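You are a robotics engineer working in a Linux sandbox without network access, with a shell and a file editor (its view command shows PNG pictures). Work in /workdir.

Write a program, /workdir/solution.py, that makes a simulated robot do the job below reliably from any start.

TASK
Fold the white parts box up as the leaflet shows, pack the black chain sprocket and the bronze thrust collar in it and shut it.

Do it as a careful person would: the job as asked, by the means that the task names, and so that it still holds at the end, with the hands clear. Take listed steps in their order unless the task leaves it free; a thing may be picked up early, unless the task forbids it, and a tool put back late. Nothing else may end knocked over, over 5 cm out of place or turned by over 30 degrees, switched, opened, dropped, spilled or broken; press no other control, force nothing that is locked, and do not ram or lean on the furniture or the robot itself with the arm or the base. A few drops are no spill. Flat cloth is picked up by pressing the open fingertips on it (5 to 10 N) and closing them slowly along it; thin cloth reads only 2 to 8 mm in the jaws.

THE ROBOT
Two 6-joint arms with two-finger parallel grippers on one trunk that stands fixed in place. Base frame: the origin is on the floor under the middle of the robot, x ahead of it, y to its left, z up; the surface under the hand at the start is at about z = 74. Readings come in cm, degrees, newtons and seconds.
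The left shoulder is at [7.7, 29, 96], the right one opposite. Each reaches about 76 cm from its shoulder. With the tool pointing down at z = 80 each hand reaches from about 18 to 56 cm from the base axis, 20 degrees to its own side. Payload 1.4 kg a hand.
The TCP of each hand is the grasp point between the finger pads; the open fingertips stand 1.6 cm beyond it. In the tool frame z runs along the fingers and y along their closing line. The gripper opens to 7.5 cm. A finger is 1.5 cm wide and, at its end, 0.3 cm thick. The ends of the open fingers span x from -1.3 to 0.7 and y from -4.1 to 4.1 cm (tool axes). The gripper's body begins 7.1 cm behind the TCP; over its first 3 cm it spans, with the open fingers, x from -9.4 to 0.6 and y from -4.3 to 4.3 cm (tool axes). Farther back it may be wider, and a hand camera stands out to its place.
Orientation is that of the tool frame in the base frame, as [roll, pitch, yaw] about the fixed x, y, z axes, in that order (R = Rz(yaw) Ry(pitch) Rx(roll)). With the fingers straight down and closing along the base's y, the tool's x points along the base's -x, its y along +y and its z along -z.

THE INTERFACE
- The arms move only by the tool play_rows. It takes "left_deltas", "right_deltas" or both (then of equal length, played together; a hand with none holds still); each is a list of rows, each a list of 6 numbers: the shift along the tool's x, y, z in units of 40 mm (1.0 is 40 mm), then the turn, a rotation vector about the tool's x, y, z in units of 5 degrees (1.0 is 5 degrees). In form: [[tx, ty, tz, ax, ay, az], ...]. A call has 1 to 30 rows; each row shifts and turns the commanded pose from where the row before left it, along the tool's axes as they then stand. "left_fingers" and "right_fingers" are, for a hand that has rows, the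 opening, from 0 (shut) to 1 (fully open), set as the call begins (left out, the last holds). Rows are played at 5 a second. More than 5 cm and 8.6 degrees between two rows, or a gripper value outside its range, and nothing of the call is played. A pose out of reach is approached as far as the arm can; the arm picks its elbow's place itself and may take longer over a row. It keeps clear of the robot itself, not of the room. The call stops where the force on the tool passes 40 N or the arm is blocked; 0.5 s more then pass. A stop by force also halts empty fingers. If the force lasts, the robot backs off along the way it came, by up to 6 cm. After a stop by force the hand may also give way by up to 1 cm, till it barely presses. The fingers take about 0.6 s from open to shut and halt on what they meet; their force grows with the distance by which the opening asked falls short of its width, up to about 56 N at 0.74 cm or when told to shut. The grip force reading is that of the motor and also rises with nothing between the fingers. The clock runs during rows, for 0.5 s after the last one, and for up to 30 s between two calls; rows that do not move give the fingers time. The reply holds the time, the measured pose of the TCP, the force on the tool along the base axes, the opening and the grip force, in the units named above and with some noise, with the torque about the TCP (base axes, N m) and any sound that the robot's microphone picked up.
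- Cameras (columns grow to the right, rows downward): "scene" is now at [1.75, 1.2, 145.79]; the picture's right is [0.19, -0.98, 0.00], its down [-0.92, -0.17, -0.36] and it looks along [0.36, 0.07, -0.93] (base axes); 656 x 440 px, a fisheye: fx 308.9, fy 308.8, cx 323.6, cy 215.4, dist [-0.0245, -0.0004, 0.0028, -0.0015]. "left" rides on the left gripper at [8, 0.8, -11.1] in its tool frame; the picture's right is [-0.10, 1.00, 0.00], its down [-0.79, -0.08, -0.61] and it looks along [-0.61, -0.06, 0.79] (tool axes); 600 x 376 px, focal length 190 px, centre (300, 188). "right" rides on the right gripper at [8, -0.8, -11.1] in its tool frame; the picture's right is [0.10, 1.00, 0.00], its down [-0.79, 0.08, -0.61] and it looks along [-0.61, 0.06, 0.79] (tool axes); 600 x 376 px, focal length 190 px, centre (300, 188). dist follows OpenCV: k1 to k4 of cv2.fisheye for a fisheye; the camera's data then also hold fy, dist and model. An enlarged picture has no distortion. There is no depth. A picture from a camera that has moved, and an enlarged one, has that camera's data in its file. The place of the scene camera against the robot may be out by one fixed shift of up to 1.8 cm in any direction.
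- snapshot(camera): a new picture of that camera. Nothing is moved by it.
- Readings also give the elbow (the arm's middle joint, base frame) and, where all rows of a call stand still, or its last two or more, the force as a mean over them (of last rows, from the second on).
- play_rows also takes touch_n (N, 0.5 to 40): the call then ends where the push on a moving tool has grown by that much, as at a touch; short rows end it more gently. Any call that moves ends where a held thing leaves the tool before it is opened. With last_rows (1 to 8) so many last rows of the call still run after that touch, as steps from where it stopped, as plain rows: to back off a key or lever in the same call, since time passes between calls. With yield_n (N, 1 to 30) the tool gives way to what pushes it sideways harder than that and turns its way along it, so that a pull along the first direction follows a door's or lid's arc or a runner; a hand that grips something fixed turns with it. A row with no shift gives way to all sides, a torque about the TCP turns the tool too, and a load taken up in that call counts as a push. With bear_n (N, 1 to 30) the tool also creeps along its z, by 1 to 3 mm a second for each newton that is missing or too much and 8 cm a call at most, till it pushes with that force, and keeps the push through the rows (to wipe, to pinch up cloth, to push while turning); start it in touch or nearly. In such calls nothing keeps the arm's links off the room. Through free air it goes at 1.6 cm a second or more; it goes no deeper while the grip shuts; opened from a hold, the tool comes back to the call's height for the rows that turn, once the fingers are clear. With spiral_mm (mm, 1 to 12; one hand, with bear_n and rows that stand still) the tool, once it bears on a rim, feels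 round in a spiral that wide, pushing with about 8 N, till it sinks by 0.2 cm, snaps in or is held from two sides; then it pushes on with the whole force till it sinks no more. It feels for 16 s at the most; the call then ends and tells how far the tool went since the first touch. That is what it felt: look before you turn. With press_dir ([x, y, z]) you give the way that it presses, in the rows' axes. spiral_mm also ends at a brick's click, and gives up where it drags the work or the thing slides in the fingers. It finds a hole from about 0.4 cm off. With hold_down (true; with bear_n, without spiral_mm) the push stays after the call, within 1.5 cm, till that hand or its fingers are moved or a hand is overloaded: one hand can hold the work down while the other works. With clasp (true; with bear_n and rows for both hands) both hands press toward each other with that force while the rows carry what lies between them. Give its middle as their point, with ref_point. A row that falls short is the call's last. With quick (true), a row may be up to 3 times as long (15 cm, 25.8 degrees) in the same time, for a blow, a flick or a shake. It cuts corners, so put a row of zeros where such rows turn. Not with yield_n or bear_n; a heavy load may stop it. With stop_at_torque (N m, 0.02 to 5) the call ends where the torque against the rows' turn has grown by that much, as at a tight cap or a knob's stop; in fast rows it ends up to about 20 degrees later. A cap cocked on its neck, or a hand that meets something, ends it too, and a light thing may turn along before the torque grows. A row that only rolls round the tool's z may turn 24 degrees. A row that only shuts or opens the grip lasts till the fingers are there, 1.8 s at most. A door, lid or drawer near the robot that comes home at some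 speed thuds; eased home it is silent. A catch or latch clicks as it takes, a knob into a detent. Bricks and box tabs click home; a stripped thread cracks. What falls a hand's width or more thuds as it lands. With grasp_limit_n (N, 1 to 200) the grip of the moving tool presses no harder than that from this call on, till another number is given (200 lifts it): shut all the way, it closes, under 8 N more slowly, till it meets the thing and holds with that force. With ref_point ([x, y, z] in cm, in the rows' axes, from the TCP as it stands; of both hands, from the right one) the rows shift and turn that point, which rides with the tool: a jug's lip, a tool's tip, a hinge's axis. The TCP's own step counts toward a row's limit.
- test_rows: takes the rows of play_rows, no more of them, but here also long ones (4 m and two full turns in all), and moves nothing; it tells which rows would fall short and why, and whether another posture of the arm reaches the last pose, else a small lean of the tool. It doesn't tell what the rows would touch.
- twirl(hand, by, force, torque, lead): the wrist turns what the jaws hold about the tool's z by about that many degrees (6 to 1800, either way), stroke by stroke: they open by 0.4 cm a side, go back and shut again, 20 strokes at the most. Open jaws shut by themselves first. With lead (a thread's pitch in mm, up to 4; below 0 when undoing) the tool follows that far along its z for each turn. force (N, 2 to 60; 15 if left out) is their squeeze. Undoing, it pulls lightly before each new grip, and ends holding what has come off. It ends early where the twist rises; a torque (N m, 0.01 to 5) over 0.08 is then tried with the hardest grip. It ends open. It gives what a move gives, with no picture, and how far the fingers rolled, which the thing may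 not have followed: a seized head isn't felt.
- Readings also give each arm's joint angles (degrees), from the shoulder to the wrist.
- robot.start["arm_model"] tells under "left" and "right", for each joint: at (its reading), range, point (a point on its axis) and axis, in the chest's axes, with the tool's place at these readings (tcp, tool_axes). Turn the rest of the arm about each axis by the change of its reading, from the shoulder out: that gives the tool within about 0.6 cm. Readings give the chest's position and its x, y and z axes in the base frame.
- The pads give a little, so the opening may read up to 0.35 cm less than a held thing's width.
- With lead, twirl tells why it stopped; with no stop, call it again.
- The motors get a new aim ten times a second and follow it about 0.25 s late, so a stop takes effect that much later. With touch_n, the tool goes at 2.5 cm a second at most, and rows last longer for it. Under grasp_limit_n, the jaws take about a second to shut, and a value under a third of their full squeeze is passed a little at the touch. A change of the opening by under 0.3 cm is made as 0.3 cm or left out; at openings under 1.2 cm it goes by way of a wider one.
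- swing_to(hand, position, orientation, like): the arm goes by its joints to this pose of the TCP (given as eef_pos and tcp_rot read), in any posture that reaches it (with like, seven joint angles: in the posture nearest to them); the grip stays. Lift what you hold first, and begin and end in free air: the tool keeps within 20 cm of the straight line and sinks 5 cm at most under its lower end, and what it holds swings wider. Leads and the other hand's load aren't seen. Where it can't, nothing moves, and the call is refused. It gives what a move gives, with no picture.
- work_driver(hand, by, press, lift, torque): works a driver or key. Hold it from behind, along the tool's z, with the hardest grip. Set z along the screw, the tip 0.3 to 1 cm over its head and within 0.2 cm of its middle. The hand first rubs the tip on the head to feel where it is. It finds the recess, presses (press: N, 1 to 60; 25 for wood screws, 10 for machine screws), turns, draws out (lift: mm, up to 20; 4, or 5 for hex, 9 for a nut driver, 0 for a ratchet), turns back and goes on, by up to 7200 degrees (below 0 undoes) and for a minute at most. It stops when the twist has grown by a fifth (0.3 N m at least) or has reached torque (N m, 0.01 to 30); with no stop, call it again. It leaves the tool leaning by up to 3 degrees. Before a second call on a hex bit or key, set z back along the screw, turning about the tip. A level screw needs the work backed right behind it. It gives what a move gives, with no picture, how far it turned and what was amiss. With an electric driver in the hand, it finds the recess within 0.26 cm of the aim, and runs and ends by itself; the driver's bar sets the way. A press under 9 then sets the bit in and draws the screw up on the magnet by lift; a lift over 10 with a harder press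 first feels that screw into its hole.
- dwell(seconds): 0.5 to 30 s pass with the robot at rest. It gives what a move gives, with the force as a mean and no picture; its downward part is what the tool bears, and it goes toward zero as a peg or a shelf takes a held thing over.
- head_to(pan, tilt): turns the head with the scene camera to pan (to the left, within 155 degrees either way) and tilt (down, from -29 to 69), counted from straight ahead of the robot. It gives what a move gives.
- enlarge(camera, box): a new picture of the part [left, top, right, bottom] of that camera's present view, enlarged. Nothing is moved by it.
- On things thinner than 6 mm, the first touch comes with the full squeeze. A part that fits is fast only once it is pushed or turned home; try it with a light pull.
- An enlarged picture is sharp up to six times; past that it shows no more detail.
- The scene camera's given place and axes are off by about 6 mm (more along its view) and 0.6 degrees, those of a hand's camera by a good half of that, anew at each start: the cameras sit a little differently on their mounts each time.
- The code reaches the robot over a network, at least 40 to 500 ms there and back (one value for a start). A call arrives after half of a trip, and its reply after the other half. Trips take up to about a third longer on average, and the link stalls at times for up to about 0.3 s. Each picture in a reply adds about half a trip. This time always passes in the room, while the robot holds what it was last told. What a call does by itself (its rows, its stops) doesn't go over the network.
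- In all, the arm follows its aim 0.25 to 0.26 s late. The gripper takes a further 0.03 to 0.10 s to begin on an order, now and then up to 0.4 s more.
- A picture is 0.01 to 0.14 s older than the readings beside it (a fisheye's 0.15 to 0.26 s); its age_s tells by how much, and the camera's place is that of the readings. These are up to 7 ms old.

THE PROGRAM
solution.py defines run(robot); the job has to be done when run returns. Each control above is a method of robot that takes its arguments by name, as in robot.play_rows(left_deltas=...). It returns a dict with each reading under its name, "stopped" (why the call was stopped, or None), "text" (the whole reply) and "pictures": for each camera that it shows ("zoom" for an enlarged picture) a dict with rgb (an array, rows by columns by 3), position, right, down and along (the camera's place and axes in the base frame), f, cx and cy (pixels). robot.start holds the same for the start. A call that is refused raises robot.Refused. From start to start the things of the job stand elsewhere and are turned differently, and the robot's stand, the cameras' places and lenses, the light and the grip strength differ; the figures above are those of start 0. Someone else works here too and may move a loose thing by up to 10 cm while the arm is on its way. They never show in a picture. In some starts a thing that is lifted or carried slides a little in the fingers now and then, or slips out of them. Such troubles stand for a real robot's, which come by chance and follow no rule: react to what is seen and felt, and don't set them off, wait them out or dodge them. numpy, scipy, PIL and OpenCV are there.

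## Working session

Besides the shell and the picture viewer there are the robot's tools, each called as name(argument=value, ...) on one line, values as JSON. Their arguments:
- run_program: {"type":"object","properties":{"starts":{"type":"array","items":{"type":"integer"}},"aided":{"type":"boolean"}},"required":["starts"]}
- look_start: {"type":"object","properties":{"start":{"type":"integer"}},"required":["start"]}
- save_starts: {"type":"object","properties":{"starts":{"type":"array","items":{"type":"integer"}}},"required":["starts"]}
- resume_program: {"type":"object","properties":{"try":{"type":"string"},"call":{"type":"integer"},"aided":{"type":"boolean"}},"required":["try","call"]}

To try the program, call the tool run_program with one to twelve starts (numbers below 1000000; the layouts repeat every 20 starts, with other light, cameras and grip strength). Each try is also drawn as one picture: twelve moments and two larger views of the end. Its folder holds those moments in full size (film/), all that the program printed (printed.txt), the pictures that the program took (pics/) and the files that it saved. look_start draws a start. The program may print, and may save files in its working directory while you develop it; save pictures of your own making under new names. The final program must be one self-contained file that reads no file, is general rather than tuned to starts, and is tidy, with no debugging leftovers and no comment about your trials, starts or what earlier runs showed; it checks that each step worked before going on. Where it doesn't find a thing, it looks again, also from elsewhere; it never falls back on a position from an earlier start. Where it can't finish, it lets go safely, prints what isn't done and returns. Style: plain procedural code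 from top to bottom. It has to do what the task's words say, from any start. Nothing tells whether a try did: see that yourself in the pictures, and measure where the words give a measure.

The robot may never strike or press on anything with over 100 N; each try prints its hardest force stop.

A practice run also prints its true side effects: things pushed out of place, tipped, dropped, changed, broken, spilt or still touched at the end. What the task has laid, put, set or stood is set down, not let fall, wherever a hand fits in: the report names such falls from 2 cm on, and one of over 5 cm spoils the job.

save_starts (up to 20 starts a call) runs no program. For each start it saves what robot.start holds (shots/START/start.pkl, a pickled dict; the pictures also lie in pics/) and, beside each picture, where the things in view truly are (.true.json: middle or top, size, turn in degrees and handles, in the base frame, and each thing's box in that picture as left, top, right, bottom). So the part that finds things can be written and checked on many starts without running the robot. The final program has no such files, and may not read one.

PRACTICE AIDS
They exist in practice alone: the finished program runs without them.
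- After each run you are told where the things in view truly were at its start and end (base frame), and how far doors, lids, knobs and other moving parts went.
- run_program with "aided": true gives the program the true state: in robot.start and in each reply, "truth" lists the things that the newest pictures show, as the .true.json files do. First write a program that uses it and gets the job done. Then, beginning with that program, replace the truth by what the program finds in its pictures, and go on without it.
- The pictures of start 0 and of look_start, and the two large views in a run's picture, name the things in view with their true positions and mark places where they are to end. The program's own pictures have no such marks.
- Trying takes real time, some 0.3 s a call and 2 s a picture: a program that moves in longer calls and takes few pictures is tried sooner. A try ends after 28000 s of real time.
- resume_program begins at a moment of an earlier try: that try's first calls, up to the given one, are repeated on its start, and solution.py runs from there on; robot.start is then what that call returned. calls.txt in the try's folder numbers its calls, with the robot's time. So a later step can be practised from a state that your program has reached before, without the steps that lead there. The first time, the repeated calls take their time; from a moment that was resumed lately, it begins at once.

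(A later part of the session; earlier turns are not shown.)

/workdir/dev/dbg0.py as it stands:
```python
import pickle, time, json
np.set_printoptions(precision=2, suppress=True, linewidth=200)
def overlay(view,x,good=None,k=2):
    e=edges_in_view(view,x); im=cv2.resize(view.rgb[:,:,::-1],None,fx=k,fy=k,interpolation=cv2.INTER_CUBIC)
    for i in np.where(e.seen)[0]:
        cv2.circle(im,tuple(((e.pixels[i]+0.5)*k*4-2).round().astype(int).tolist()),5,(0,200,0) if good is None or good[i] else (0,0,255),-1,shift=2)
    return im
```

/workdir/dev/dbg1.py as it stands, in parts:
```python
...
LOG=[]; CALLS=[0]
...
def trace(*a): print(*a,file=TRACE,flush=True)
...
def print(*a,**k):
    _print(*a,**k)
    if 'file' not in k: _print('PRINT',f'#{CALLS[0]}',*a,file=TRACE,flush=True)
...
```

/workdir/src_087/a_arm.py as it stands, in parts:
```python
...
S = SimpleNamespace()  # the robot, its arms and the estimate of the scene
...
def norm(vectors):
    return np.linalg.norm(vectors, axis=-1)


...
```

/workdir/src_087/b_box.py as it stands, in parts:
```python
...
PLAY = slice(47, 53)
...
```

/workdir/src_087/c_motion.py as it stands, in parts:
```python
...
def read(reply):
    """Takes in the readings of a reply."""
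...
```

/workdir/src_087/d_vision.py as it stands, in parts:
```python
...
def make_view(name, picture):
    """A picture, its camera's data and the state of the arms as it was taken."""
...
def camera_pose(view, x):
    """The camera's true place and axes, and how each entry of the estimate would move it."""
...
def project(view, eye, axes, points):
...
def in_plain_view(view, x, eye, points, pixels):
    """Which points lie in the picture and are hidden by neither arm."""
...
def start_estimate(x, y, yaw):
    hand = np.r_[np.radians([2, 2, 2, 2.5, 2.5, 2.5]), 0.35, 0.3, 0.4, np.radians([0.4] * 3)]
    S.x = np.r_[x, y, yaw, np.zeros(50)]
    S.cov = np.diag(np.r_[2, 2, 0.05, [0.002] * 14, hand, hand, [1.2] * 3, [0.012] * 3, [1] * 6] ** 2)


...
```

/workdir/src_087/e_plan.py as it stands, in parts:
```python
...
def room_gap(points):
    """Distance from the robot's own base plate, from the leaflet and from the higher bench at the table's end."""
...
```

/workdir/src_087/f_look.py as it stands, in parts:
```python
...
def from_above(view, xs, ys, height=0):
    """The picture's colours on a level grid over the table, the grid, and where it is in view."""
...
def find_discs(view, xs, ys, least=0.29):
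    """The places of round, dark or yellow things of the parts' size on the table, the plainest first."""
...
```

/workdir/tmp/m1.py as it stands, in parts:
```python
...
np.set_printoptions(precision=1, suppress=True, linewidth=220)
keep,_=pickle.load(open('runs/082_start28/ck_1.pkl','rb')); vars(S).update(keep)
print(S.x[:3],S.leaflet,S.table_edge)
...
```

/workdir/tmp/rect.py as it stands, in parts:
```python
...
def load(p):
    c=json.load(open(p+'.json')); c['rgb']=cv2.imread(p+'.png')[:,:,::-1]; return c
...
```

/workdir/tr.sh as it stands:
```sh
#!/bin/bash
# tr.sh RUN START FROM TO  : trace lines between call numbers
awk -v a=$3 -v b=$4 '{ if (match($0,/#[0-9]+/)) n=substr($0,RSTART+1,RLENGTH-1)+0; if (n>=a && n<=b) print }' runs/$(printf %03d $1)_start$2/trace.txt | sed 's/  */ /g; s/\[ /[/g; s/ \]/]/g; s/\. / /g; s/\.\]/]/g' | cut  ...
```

```bash
cd /workdir; export OMP_NUM_THREADS=1; grep -n "room\|^parts\|PRINT" runs/087_start43/trace.txt | cut -c1-250; ./tr.sh 87 43 205 222 200; ./tr.sh 87 43 512 545 200; python3 - <<'E'
import pickle,glob,numpy as np
for k in range(0,13):
    keep,c=pickle.load(open(f'runs/087_start43/ck_{k}.pkl','rb'))
    print(k,c,np.round(keep['parts'],1).tolist(),np.round(keep['x'][:3],1))
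print(keep['table_edge'],keep['table_end'],keep['leaflet'])
E
```

```text
20:room 19.5 -39.5 [59.25 21.   74.  ] 22.501524 [ 0.01 -1.    0.  ] [array([24.97, -0.94]), array([ 42.11, -20.29])] [[24.8, -1.0], [42.0, -20.7]]
63:parts [array([ 50.5, -27. ]), array([ 35.5, -33. ])]
206:PRINT #197 the right hand stopped short: stopped in row 2 (right hand): the force on the tool passed its limit at 40 N (the readings are from after the stop); the commanded pose is now the measured one; trying again
549:PRINT #521 a part is out of reach; trying again
559:PRINT #541 a part is out of reach; trying again
569:PRINT #561 a part is out of reach; trying again
579:PRINT #581 a part is out of reach; trying again
589:PRINT #601 a part is out of reach; trying again
597:PRINT #618 FAILED a part is out of reach
601:PRINT #623 1138 #623 end front=90 top=84 inner=96 flap=62 s-=89 w-=90 e-+=85 w+=96 e+-=90 e++=85 B[34.4, -1.0, 74.2],-11,0
602:PRINT #623 real 1184
 look 24 #205 s ok=True 293/0.94 dpose [-0.1 0.6] 1.7 {} 0.6s inner=20 s-=38 s+=77 B[36.9, -7.1, 74.2],-19,0
#212 along_plate:3 r [-3.8 -17.4 12] d [-0.3 0.4 -0.1] F [1 -0 2] op 7.50 g 0 inner=20 s-=38 s+=77 B[36.9, -7.1, 74.2],-19,0
#214 park:3 r [0.1 -30.4 23.5] d [-0.1 0 0.2] F [-0 0 -2] op 7.50 g 0 inner=20 s-=38 s+=77 B[36.9, -7.1, 74.2],-19,0
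#215 travel:9 r [8 0 9] d [-0.5 0.1 0.3] F [-4 -5 -0] op 7.50 g 0 inner=20 s-=38 s+=77 B[36.9, -7.1, 74.2],-19,0
 look 25 #216 r ok=True 128/0.99 dpose [-0.1 0.6] 1.8 {} 0.2s inner=20 s-=38 s+=77 B[36.9, -7.1, 74.2],-19,0
#217 carry:4 r [8 0 3.2] d [-0.2 0.2 0.4] F [-1 -1 2] op 7.50 g 0 inner=20 s-=38 s+=77 B[36.9, -7.1, 74.2],-19,0
#218 carry:5 r [8 0 3.2] d [-0.3 0.2 0.3] F [-1 -1 4] op 0.21 g 54 inner=20 s-=38 s+=90 B[36.8, -7.2, 74.1],-18,0
#219 carry:9 r [8 0 3.2] d [-0.3 -0.1 0.4] F [-4 -8 1] op 0.21 g 54 inner=20 s-=38 s+=90 B[35.1, -1.0, 74.2],-18,0
#220 carry:10 r [8 0 3.2] d [-0.2 0.1 0.4] F [-3 -6 1] op 4.01 g 0 inner=20 s-=38 s+=78 B[35.1, -0.9, 74.2],-19,0
== 383 #220 carry [35 0 -0.3] inner=20 s-=38 s+=78 B[35.1, -0.9, 74.2],-19,0
#221 shift_box:23 r [8 0 9] d [-0.3 -0.2 -0.4] F [-1 -1 -2] op 4.01 g 0 inner=20 s-=38 s+=78 B[35.1, -0.9, 74.2],-19,0
 look 26 #222 r ok=True 111/0.99 dpose [-0.1 0.4] 1.9 {} 0.3s inner=20 s-=38 s+=78 B[35.1, -0.9, 74.2],-19,0
#512 prise:13 l [-3.2 26.5 1.2] d [0.3 0.1 0.3] F [-1 1 16] op 3.14 g 0 inner=96 flap=110 s-=89 w-=90 e--=90 e-+=85 s+=89 w+=96 e++=85 B[34.4, -1.0, 74.2],-11,0
#513 unpin:1 l [-3.2 28.5 2.5] d [0.3 0.1 0.2] F [4 -3 6] op 7.42 g 0 top=84 inner=96 flap=62 s-=89 w-=90 e-+=85 s+=89 w+=96 e++=85 B[34.4, -1.0, 74.2],-11,0
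#514 unpin:2 l [-3.2 29.1 5.3] d [-0.4 0.6 -0.4] F [-0 -0 -3] op 7.46 g 0 front=90 top=84 flap=62 s-=89 w-=90 e-+=85 s+=89 w+=96 e++=85 B[34.4, -1.0, 74.2],-11,0
== 989 #514 prise flap l 113 front=90 top=84 flap=62 s-=89 w-=90 e-+=85 s+=89 w+=96 e++=85 B[34.4, -1.0, 74.2],-11,0
#515 travel:9 l [-3.2 29.2 10.1] d [0.2 0.6 -0] F [-1 -1 -3] op 7.46 g 0 front=90 top=84 flap=62 s-=89 w-=90 e-+=85 s+=89 w+=96 e++=85 B[34.4, -1.0, 74.2],-11,0
 look 56 #516 l ok=True 264/0.95 dpose [-0.5 0.8] 1.5 {'front': 2.0} 0.5s front=90 top=84 flap=62 s-=89 w-=90 e-+=85 s+=89 w+=96 e++=85 B[34.4, -1.0, 74.2],-11,0
== 990 #516 CHECKPOINT 11 front=90 top=84 flap=62 s-=89 w-=90 e-+=85 s+=89 w+=96 e++=85 B[34.4, -1.0, 74.2],-11,0
== 990 #516 CHECKPOINT 12 front=90 top=84 flap=62 s-=89 w-=90 e-+=85 s+=89 w+=96 e++=85 B[34.4, -1.0, 74.2],-11,0
#517 park:3 l [-14.2 35.7 23.5] d [-0 0.4 0.2] F [-1 -1 -3] op 7.46 g 0 front=90 top=84 inner=96 flap=62 w-=90 e--=90 e-+=85 w+=96 e+-=90 e++=85 B[34.4, -1.0, 74.2],-11,0
#518 travel:9 r [0 0 10] d [-0.3 0 0.1] F [-3 -5 -0] op 7.50 g 0 front=90 top=84 inner=96 s-=89 w-=90 e--=90 e-+=85 s+=89 e+-=90 e++=85 B[34.4, -1.0, 74.2],-11,0
 look 57 #520 r ok=True 78/0.99 dpose [-0.1 0.4] 1.5 {} 0.2s front=90 top=84 inner=96 s-=89 w-=90 e--=90 e-+=85 s+=89 e+-=90 e++=85 B[34.4, -1.0, 74.2],-11,0
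PRINT #521 a part is out of reach; trying again
#523 park:3 r [-0.4 -39 23.7] d [0.2 0.2 0.3] F [4 0 0] op 7.50 g 0 front=90 top=84 inner=96 flap=62 w-=90 e--=90 e-+=85 w+=96 e+-=90 e++=85 B[34.4, -1.0, 74.2],-11,0
== 1005 #524 let_go front=90 top=84 inner=96 flap=62 w-=90 e--=90 e-+=85 w+=96 e+-=90 e++=85 B[34.4, -1.0, 74.2],-11,0
 look 58 #526 s ok=True 179/0.96 dpose [-0.2 0.6] 1.5 {} 0.2s front=90 top=84 inner=96 flap=62 s-=89 w-=90 e-+=85 w+=96 e+-=90 e++=85 B[34.4, -1.0, 74.2],-11,0
#533 along_plate:3 r [-2.5 -22.3 12] d [-0.4 0.1 -0.2] F [1 -1 1] op 7.50 g 0 front=90 top=84 inner=96 flap=62 s-=89 w-=90 e-+=85 s+=89 w+=96 e+-=90 e++=85 B[34.4, -1.0, 74.2],-11,0
#535 park:3 r [-0.3 -35.7 23.6] d [-0.1 -0 0.2] F [0 1 -2] op 7.50 g 0 front=90 top=84 inner=96 flap=62 s-=89 w-=90 e-+=85 w+=96 e+-=90 e++=85 B[34.4, -1.0, 74.2],-11,0
#536 along_plate:3 r [-5.8 -2.6 12] d [-0.5 0.2 0.1] F [-3 -4 0] op 7.50 g 0 front=90 top=84 inner=96 flap=62 s-=89 w-=90 e-+=85 s+=89 e+-=90 e++=85 B[34.4, -1.0, 74.2],-11,0
#538 park:3 r [0.8 -34 23.5] d [0.1 -0.2 0.5] F [3 0 2] op 7.50 g 0 front=90 top=84 inner=96 flap=62 w-=90 e-+=85 s+=89 w+=96 e+-=90 e++=85 B[34.4, -1.0, 74.2],-11,0
#539 travel:9 r [0 0 10] d [-0.4 0.2 0.1] F [-3 -6 -0] op 7.50 g 0 front=90 top=84 inner=96 s-=89 w-=90 e-+=85 s+=89 w+=96 e+-=90 e++=85 B[34.4, -1.0, 74.2],-11,0
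 look 59 #540 r ok=True 77/0.99 dpose [-0.2 0.6] 1.6 {} 0.2s front=90 top=84 inner=96 s-=89 w-=90 e-+=85 s+=89 w+=96 e+-=90 e++=85 B[34.4, -1.0, 74.2],-11,0
PRINT #541 a part is out of reach; trying again
#543 park:3 r [-0.3 -39.2 23.7] d [-0.1 0.1 0.1] F [4 -0 2] op 7.50 g 0 front=90 top=84 inner=96 flap=62 s-=89 w-=90 e-+=85 w+=96 e+-=90 e++=85 B[34.4, -1.0, 74.2],-11,0
== 1033 #544 let_go front=90 top=84 inner=96 flap=62 s-=89 w-=90 e-+=85 w+=96 e+-=90 e++=85 B[34.4, -1.0, 74.2],-11,0
0 68 [[50.5, -27.0], [35.5, -33.0]] [38.4 13.   0.2]
1 92 [[50.5, -27.0], [35.5, -33.0]] [37.9 15.3  0.2]
2 155 [[50.5, -27.0], [35.5, -33.0]] [34.9 15.4  0.1]
3 248 [[17.0, -15.6], [50.1, -27.2]] [34.6 -0.5 -0.3]
4 273 [[17.0, -15.6], [50.1, -27.2]] [36.1  0.  -0.2]
5 290 [[17.0, -15.6], [50.1, -27.2]] [35.8 -0.1 -0.2]
6 309 [[17.0, -15.6], [50.1, -27.2]] [36.1  0.2 -0.2]
7 326 [[17.0, -15.6], [50.1, -27.2]] [36.   0.2 -0.2]
8 360 [[17.0, -15.6], [50.1, -27.2]] [36.   0.2 -0.2]
9 427 [[17.0, -15.6], [50.1, -27.2]] [34.1  0.4 -0.1]
10 477 [[17.0, -15.6], [50.1, -27.2]] [34.3  0.5 -0.2]
11 516 [[17.0, -15.6], [50.1, -27.2]] [33.9 -0.2 -0.2]
12 516 [[17.0, -15.6], [50.1, -27.2]] [33.9 -0.2 -0.2]
19.5 -39.5 namespace(foot=array([59.25, 21.  , 74.  ], dtype=float32), half_width=np.float32(22.501524), axes=array([[ 0.01219417,  0.93962278,  0.34199472],
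       [-0.99992567,  0.01145877,  0.00417065],
       [ 0.        , -0.34202014,  0.93969262]]))
```

```bash
cd /workdir; ls runs/087_start43/pics | grep -n scene | head -30; sed -n 195,215p runs/087_start43/calls.txt | cut -c1-150
```

```text
5:000_scene.json
6:000_scene.png
7:004_scene.json
8:004_scene.png
9:006_scene.json
10:006_scene.png
65:240_scene.json
66:240_scene.png
67:242_scene.json
68:242_scene.png
69:244_scene.json
70:244_scene.png
71:246_scene.json
72:246_scene.png
143:579_scene.json
144:579_scene.png
145:581_scene.json
146:581_scene.png
147:583_scene.json
148:583_scene.png
149:585_scene.json
150:585_scene.png
159:599_scene.json
160:599_scene.png
161:601_scene.json
162:601_scene.png
163:603_scene.json
164:603_scene.png
165:605_scene.json
166:605_scene.png
195 343.6 s play_rows
196 348.6 s play_rows
197 349.4 s play_rows
198 350.9 s swing_to
199 352.2 s play_rows
200 353.6 s play_rows
201 354.6 s play_rows
202 357.4 s play_rows
203 358.5 s swing_to
204 359.6 s head_to
205 359.7 s snapshot
206 361.5 s head_to
207 361.6 s snapshot
208 363.2 s head_to
209 363.3 s snapshot
210 365.1 s head_to
211 365.2 s snapshot
212 367.5 s play_rows
213 367.6 s snapshot
214 369.6 s play_rows
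215 374.4 s play_rows
```

```bash
cd /workdir; python3 - <<'E'
import cv2,numpy as np,glob
p='runs/087_start43/pics/'
f=[p+'242_scene.png',p+'244_scene.png',p+'246_scene.png']+[x for x in sorted(glob.glob(p+'24[7-9]_right.png')+glob.glob(p+'25[0-1]_right.png'))][:1]
print(f)
ims=[cv2.resize(cv2.imread(x),(656,440)) for x in f]
cv2.imwrite('tmp/a.png',np.vstack([np.hstack(ims[:2]),np.hstack(ims[2:4])]))
E
```

```text
['runs/087_start43/pics/242_scene.png', 'runs/087_start43/pics/244_scene.png', 'runs/087_start43/pics/246_scene.png', 'runs/087_start43/pics/248_right.png']
```

View /workdir/tmp/a.png

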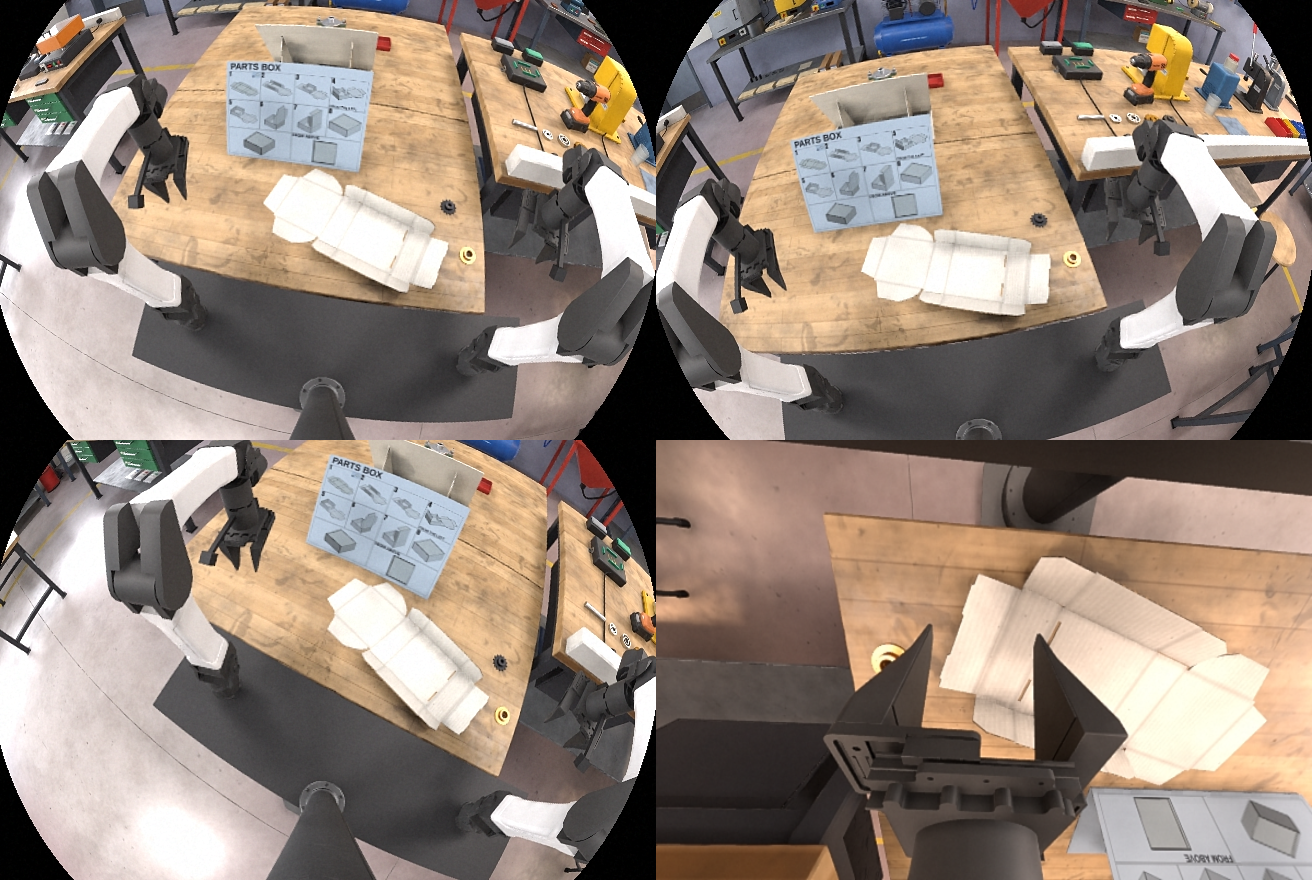

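```bash
cd /workdir; export OMP_NUM_THREADS=1; cat tmp/ov.py | head -30; cat > tmp/d1.py <<'E'
import pickle,sys
exec(open('/dev/stdin').read()) if False else None
import glob
src=''.join(open(f).read() for f in sorted(glob.glob('src/[a-y]_*.py')))
exec(src)
np.set_printoptions(precision=2,suppress=True)
S.arms,LOG,S.table_edge=pickle.load(open('runs/087_start43/log.pkl','rb'))
keep,c=pickle.load(open('runs/087_start43/ck_3.pkl','rb'))
S.table_end,S.leaflet=keep['table_end'],keep['leaflet']
for k in (0,24,58):
    view,x0,c0,cr,xt,ro=LOG[k]; S.x=x0.copy(); S.x[PLAY]=0
    xs,ys=S.table_edge+np.arange(0,60,0.4),np.arange(S.table_end,55,0.4)
    print(k,view.name,find_discs(view,xs[xs<75],ys),find_discs(view,xs[xs<75],ys,0.1))
    col,grid,free=from_above(view,xs[xs<75],ys,0.5)
    im=np.clip(col,0,255).astype(np.uint8)[...,::-1].copy(); im[~free]//=2
    cv2.imwrite(f'tmp/a{k}.png',cv2.resize(im[:,:100],None,fx=4,fy=4))
cv2.imwrite('tmp/a.png',np.hstack([cv2.imread(f'tmp/a{k}.png') for k in (0,24,58)]))
E
python3 tmp/d1.py
```

```text
# ov.py RUN START:LOOK ... : replays looks, montage of overlays (fit with the true creases if it fails)
import sys,json,pickle,glob,time
src=''.join(open(f).read() for f in sorted(glob.glob('src/[a-y]_*.py')))
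exec(compile(src,'SRC','exec')); exec(open('dev/dbg0.py').read())
ims=[]; cache={}
for a in sys.argv[2:]:
    s,k=map(int,a.split(':'))
    if s not in cache: cache[s]=pickle.load(open(f'runs/{int(sys.argv[1]):03d}_start{s}/log.pkl','rb'))
    S.arms,LOG,S.table_edge=cache[s]; v,x0,c0,cr,xt,ro=LOG[k]
    S.x,S.cov=x0.copy(),c0.copy(); S.x[PLAY]=0; forget(PLAY,np.radians([0.1,0.1,0.1,0.25,0.25,0.25])); loosen(CREASES,0.02*(S.x[CREASES]>0.1))
    b=match(v,cr,S.cov,ro); print(a,v.name,f'{b.good.sum()}/{b.share:.2f}',cr,np.degrees(b.x[3:17]).round(),'\n   true',np.degrees(xt[3:17]).round(),(b.x-xt)[:3])
    im=overlay(v,b.x,b.good,2); ims.append(cv2.resize(im,(900,564),interpolation=cv2.INTER_AREA))
if len(ims)%2: ims.append(ims[0]*0)
cv2.imwrite('tmp/a.png',np.vstack([np.hstack(ims[i:i+2]) for i in range(0,len(ims),2)]))
0 scene [array([24.62, -0.56]), array([ 41.21, -19.43])] [array([24.62, -0.56]), array([ 41.21, -19.43]), array([53.8 ,  8.01])]
24 scene [array([ 50.12, -27.21])] [array([ 50.12, -27.21]), array([53.97, 18.04]), array([23.36, -6.38])]
58 scene [array([ 50.14, -27.12])] [array([ 50.14, -27.12]), array([ 57.23, -39.5 ]), array([28.69, 17.72])]
```

View /workdir/tmp/a.png

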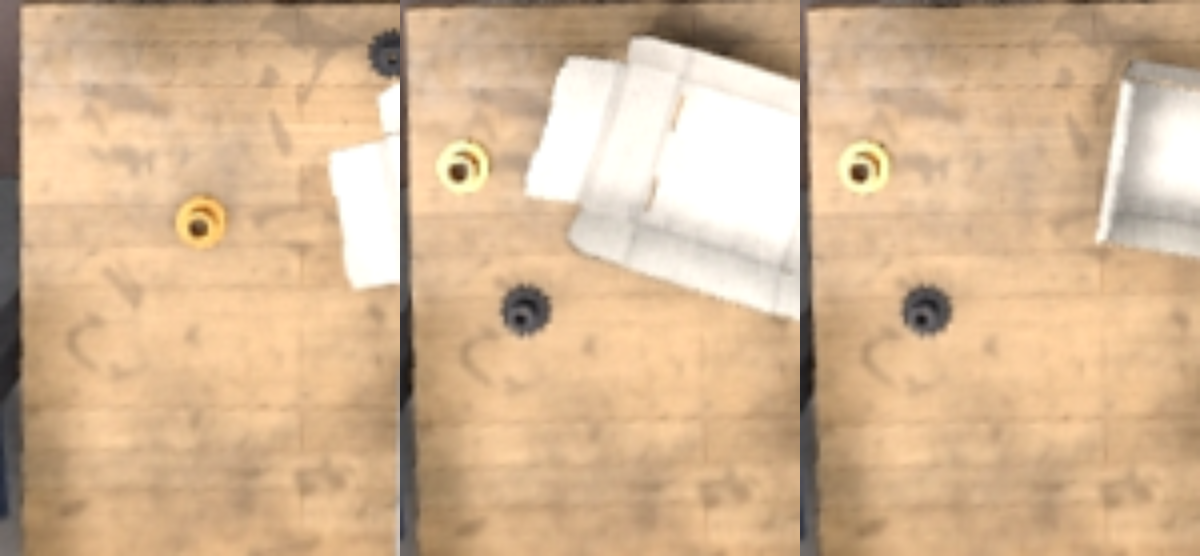

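```bash
cd /workdir; export OMP_NUM_THREADS=1; cat > tmp/d2.py <<'E'
import pickle,sys,glob,re,os
src=''.join(open(f).read() for f in sorted(glob.glob('src/[a-y]_*.py')))
exec(src)
np.set_printoptions(precision=2,suppress=True,linewidth=200)
def scores(view,xs,ys):
    colours, grid, free = from_above(view, xs, ys, 0.5)
    r,g,b=np.moveaxis(colours,2,0)
    light = np.log(np.dstack([colours, (b/r) ** 1.6, r*b/g/g, 1/g]))
    across, along = np.meshgrid(*[np.arange(-4.5, 4.6, xs[1] - xs[0])] * 2)
    radius, sector = np.hypot(across, along), np.arctan2(across, along) // (np.pi / 4) % 8
    def mean(image, zone): 
        if image.ndim==3: return np.dstack([mean(image[...,k],zone) for k in range(image.shape[2])])
        return cv2.filter2D(image, -1, zone / zone.sum(), borderType=cv2.BORDER_REPLICATE)
    inside = [mean(light, (abs(radius - 1.9) < 0.6) & (sector == k)) for k in range(8)]
    around = [mean(light, (abs(radius - 3.4) < 0.6) & (sector == k)) for k in range(8)]
    contrast = np.sort(np.minimum(np.subtract(around, inside), 1), 0)
    ok=(mean(free * 1.0, radius < 3.2) > 0.9)
    sc=(contrast[:2].mean(0) + contrast.mean(0)) / 2 * ok[...,None]
    return np.dstack([sc[...,:4].max(-1),sc[...,4],sc[...,5]]),grid,ok
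rows=[]
for d in sorted(glob.glob('runs/08[237]_start*')):
    if not os.path.exists(d+'/ck_1.pkl'): continue
    S.arms,LOG,S.table_edge=pickle.load(open(d+'/log.pkl','rb'))
    keep,c0=pickle.load(open(d+'/ck_0.pkl','rb')); S.table_end,S.leaflet=keep['table_end'],keep['leaflet']
    c1=pickle.load(open(d+'/ck_12.pkl','rb'))[1] if os.path.exists(d+'/ck_12.pkl') else 0
    parts=np.array(keep['parts']); T=open(d+'/trace.txt').read()
    calls={int(a):int(b) for a,b in re.findall(r'look (\d+) #(\d+)',T)}
    first=eval(re.search(r'^room.*(\[\[.*\]\])',T,re.M).group(1)) if re.search(r'^room.*(\[\[.*\]\])',T,re.M) else []
    for k,(view,x0,cv,cr,xt,ro) in enumerate(LOG):
        if k==0: P=np.array(first)
        elif c0<calls.get(k,0)<c1: P=parts
        else: continue
        if len(P)<2: continue
        S.x=(LOG[k+1][1] if k+1<len(LOG) else x0).copy(); S.x[PLAY]=0
        if view.name=='scene': xs,ys=S.table_edge+np.arange(0,55,0.4),np.arange(S.table_end,55,0.4)
        else:
            eye,axes,_=camera_pose(view,S.x); pts=np.c_[P,[74.5]*2]
            if not (in_plain_view(view,S.x,eye,pts,project(view,eye,axes,pts))&(norm(pts-eye)<36)).any(): continue
            xs,ys=np.arange(max(P[:,0].min()-6,20),P[:,0].max()+6,.3),np.arange(P[:,1].min()-5,P[:,1].max()+6,.3)
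        sc,grid,ok=scores(view,xs,ys)
        near=[norm(grid-p)<2.2 for p in P]; far=(norm(grid-P[0])>5)&(norm(grid-P[1])>5)&(room_gap(np.dstack([grid,0*grid[...,0]+74]))>-1.5)&(norm(grid-S.x[:2])>9)
        t=[sc[n].max(0) if n.any() and ok[n].all() else np.full(3,np.nan) for n in near]
        rows.append((d[5:],k,view.name[0],*t[0],*t[1],*sc[far].max(0)))
pickle.dump(rows,open('tmp/d2.pkl','wb'))
for cam in 'slr':
    A=np.array([r[3:] for r in rows if r[2]==cam])
    if not len(A): continue
    print(cam,len(A))
    for q in (0,2,10,50,90,98,100): print(q,np.nanpercentile(A,q,axis=0))
print([ (r[0],r[1],r[2],np.round(r[6:9],2)) for r in rows if r[6]<0.36][:30])
E
time python3 tmp/d2.py 2>&1 | tail -40
```

```text
s 50
0 [ 0.59 -0.04 -0.34  0.14  0.19 -0.13  0.15  0.02  0.13]
2 [ 0.65 -0.04 -0.27  0.47  0.2  -0.12  0.15  0.02  0.14]
10 [ 0.71 -0.03 -0.25  0.6   0.21 -0.12  0.15  0.02  0.14]
50 [ 0.84 -0.02 -0.14  0.78  0.23 -0.04  0.18  0.03  0.17]
90 [0.93 0.   0.02 0.89 0.26 0.09 0.26 0.04 0.22]
98 [0.97 0.01 0.04 0.93 0.27 0.14 0.32 0.05 0.29]
100 [0.98 0.01 0.07 0.93 0.27 0.18 0.34 0.05 0.29]
r 71
0 [ 0.71 -0.05 -0.29  0.45  0.27 -0.12  0.03  0.    0.08]
2 [ 0.75 -0.04 -0.28  0.58  0.27 -0.11  0.04  0.    0.11]
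10 [ 0.86 -0.04 -0.26  0.9   0.27 -0.1   0.07  0.01  0.17]
50 [ 0.96 -0.03 -0.19  0.94  0.29 -0.08  0.11  0.02  0.21]
90 [ 1.   -0.02 -0.08  1.    0.32  0.05  0.19  0.02  0.26]
98 [ 1.   -0.02 -0.05  1.    0.37  0.1   0.2   0.03  0.3 ]
100 [ 1.   -0.01 -0.04  1.    0.38  0.12  0.2   0.03  0.3 ]
[('087_start43', 24, 's', array([0.14, 0.19, 0.06]))]
real	0m20.220s
user	0m17.598s
sys	0m2.151s
```

```bash
cd /workdir; export OMP_NUM_THREADS=1; cat tmp/sub.py; grep -l along_plate runs/*/trace.txt; for r in 084_start31 085_start31 086_start31; do echo $r; grep -n "along_plate\|^room" runs/$r/trace.txt | cut -c1-160 | head -4; ls runs/$r/pics | grep right.png | head -8 | tr '\n' ' '; done; cat runs/087_start43/pics/248_right.json | head -c 600
```

```text
def sub(p,*pairs):
    s=open(p).read()
    for a,b in zip(pairs[::2],pairs[1::2]):
        assert s.count(a)==1,(p,a,s.count(a)); s=s.replace(a,b)
    open(p,'w').write(s)
def between(p,a,b,new):
    s=open(p).read(); i=s.index(a); j=s.index(b,i) if b else len(s); open(p,'w').write(s[:i]+new+s[j:])
runs/085_start31/trace.txt
runs/086_start31/trace.txt
runs/087_start43/trace.txt
runs/087_start58/trace.txt
084_start31
20:room 19.0 -39.5 [59.5 31.5 74. ] 22.506096 [-0.02 -1.    0.  ] [array([36.33, -6.35]), array([ 26.9 , -12.19])] [[36.8, -6.3], [27.3, -12.2]]
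000_right.png 020_right.png 022_right.png 025_right.png 027_right.png 031_right.png 033_right.png 060_right.png 085_start31
2:#11 along_plate:3 r [ 11.9 -38.6  12. ] d [-0.  -0.1  0.1] F [ 0. -0.  2.] op 7.50 g 0   B[28.4, 18.3, 74.1],-17,0
22:room 19.0 -39.0 [59.5  31.25 74.  ] 22.256172 [-0.02 -1.    0.  ] [array([36.36, -6.34]), array([17.8 , -8.56])] [[36.8, -6.3], [18.6, -8.1]]
28:#42 along_plate:3 r [ 12.7 -37.9  12. ] d [-0.   0.1 -0.2] F [-0. -1.  1.] op 7.50 g 0   B[28.4, 18.3, 74.1],-17,0
39:#63 along_plate:3 r [ 12.7 -37.9  12. ] d [-0.3  0.3 -0.1] F [0. 0. 2.] op 7.50 g 0   B[28.4, 18.3, 74.1],-17,0
055_right.png 070_right.png 073_right.png 075_right.png 078_right.png 092_right.png 096_right.png 098_right.png 086_start31
2:#11 along_plate:3 r [ 11.9 -38.6  12. ] d [0. 0. 0.] F [ 1. -0.  2.] op 7.50 g 0   B[28.4, 18.3, 74.1],-17,0
22:room 19.0 -39.5 [59.5  31.25 74.  ] 22.256172 [-0.02 -1.    0.  ] [array([36.33, -6.35]), array([17.75, -8.55])] [[36.8, -6.3], [18.6, -8.1]]
28:#42 along_plate:3 r [ 12.8 -37.9  12. ] d [-0.   0.1 -0.2] F [ 0. -0.  2.] op 7.50 g 0   B[28.4, 18.3, 74.1],-17,0
35:#58 along_plate:3 r [ 12.8 -37.9  12. ] d [-0.2  0.1 -0. ] F [0. 1. 2.] op 7.50 g 0   B[28.4, 18.3, 74.1],-17,0
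056_right.png 071_right.png 074_right.png 076_right.png 079_right.png 093_right.png 097_right.png 111_right.png {"position": [23.85, -23.16, 100.48], "right": [-0.1003, 0.9932, 0.06], "down": [0.9342, 0.0732, 0.349], "along": [0.3422, 0.0911, -0.9352], "f": 189.6, "cx": 300.0, "cy": 188.0, "age_s": 0.101}
```

```bash
cd /workdir; export OMP_NUM_THREADS=1; cat > tmp/d3.py <<'E'
import pickle,sys,glob,re,os,json
src=''.join(open(f).read() for f in sorted(glob.glob('src/[a-y]_*.py')))
exec(src)
np.set_printoptions(precision=2,suppress=True,linewidth=200)
S.arms={}; start_estimate(0,0,0); ims=[]
for f in ['087_start43/pics/248_right','086_start31/pics/056_right','086_start31/pics/093_right']+[x[5:-4] for x in sorted(glob.glob('runs/087_start58/pics/0*_right.png'))[1:2]]:
    j=json.load(open('runs/'+f+'.json')); j['rgb']=cv2.imread('runs/'+f+'.png')[...,::-1]
    v=make_view('scene',j); xs,ys=19+np.arange(-6,15,.4),np.arange(-39,20,.4)
    colours, grid, free = from_above(v, xs, ys, 0.5)
    ims.append(cv2.resize(np.clip(colours,0,255).astype(np.uint8)[...,::-1],None,fx=4,fy=4))
    for off in (0,20):
      c=colours+off; r,g,b=np.moveaxis(c,2,0)
      light = np.log(np.dstack([c, (r*b/g/g)**3]))
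      across, along = np.meshgrid(*[np.arange(-4.5, 4.6, xs[1] - xs[0])] * 2)
      radius, sector = np.hypot(across, along), np.arctan2(across, along) // (np.pi / 4) % 8
      mean=lambda image,zone: cv2.filter2D(image, -1, zone / zone.sum(), borderType=cv2.BORDER_REPLICATE)
      inside = [mean(light, (abs(radius - 1.9) < 0.6) & (sector == k)) for k in range(8)]
      around = [mean(light, (abs(radius - 3.4) < 0.6) & (sector == k)) for k in range(8)]
      contrast = np.sort(np.minimum(np.subtract(around, inside), 1), 0)
      sc=(contrast[:2].mean(0) + contrast.mean(0)) / 2*(mean(free * 1.0, radius < 3.2) > 0.9)[...,None]
      s=sc.max(-1)
      for _ in range(2):
        i=np.unravel_index(s.argmax(),s.shape); print(f,off,grid[i],sc[i],'ring',np.exp(np.mean(around,0)[i][:3]),np.percentile(r,80)); s[norm(grid-grid[i])<5]=0
cv2.imwrite('tmp/a.png',np.vstack([np.hstack(ims[:2]),np.hstack(ims[2:])]))
E
python3 tmp/d3.py
```

```text
087_start43/pics/248_right 0 [ 33.8 -11.8] [ 0.41  0.42  0.43 -0.07] ring [148.64 129.66 116.02] 243.40000000000055
087_start43/pics/248_right 0 [ 16.2 -15.8] [ 0.3   0.29  0.27 -0.17] ring [87.28 71.61 60.79] 243.40000000000055
087_start43/pics/248_right 20 [ 33.8 -11.8] [ 0.35  0.36  0.36 -0.05] ring [172.65 153.93 140.3 ] 263.40000000000055
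087_start43/pics/248_right 20 [ 15.8 -15.4] [ 0.25  0.23  0.21 -0.14] ring [103.45  88.86  78.97] 263.40000000000055
086_start31/pics/056_right 0 [17.4 -7.8] [-0.11  0.05  0.46  0.73] ring [138.09 122.35  97.66] 214.0
086_start31/pics/056_right 0 [ 33.8 -14.2] [ 0.12  0.1   0.09 -0.07] ring [162.42 148.21 125.39] 214.0
086_start31/pics/056_right 20 [17.8 -7.8] [-0.1   0.04  0.37  0.51] ring [163.43 147.97 124.24] 234.0
086_start31/pics/056_right 20 [ 33.8 -14.2] [ 0.1   0.09  0.07 -0.07] ring [183.98 169.58 146.55] 234.0
086_start31/pics/093_right 0 [17.8 -8.2] [-0.16  0.01  0.47  0.79] ring [125.8  113.26  94.01] 193.0
086_start31/pics/093_right 0 [ 33.8 -14.2] [ 0.38  0.38  0.36 -0.08] ring [106.35  99.84  88.09] 193.0
086_start31/pics/093_right 20 [17.8 -7.8] [-0.18 -0.05  0.29  0.5 ] ring [144.6  131.15 110.75] 213.0
086_start31/pics/093_right 20 [ 33.8 -13.8] [ 0.32  0.3   0.27 -0.08] ring [130.64 123.2  110.29] 213.0
087_start58/pics/020_right 0 [21.8 12.6] [ 0.12  0.14  0.17 -0.  ] ring [141.5  133.97 117.25] 159.0
087_start58/pics/020_right 0 [32.6 -3. ] [0.05 0.09 0.12 0.01] ring [166.4  148.04 117.79] 159.0
087_start58/pics/020_right 20 [21.8 12.6] [ 0.1   0.12  0.14 -0.01] ring [161.86 154.55 138.3 ] 179.0
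087_start58/pics/020_right 20 [32.6 -3. ] [0.05 0.08 0.1  0.  ] ring [186.51 168.27 138.31] 179.0
```

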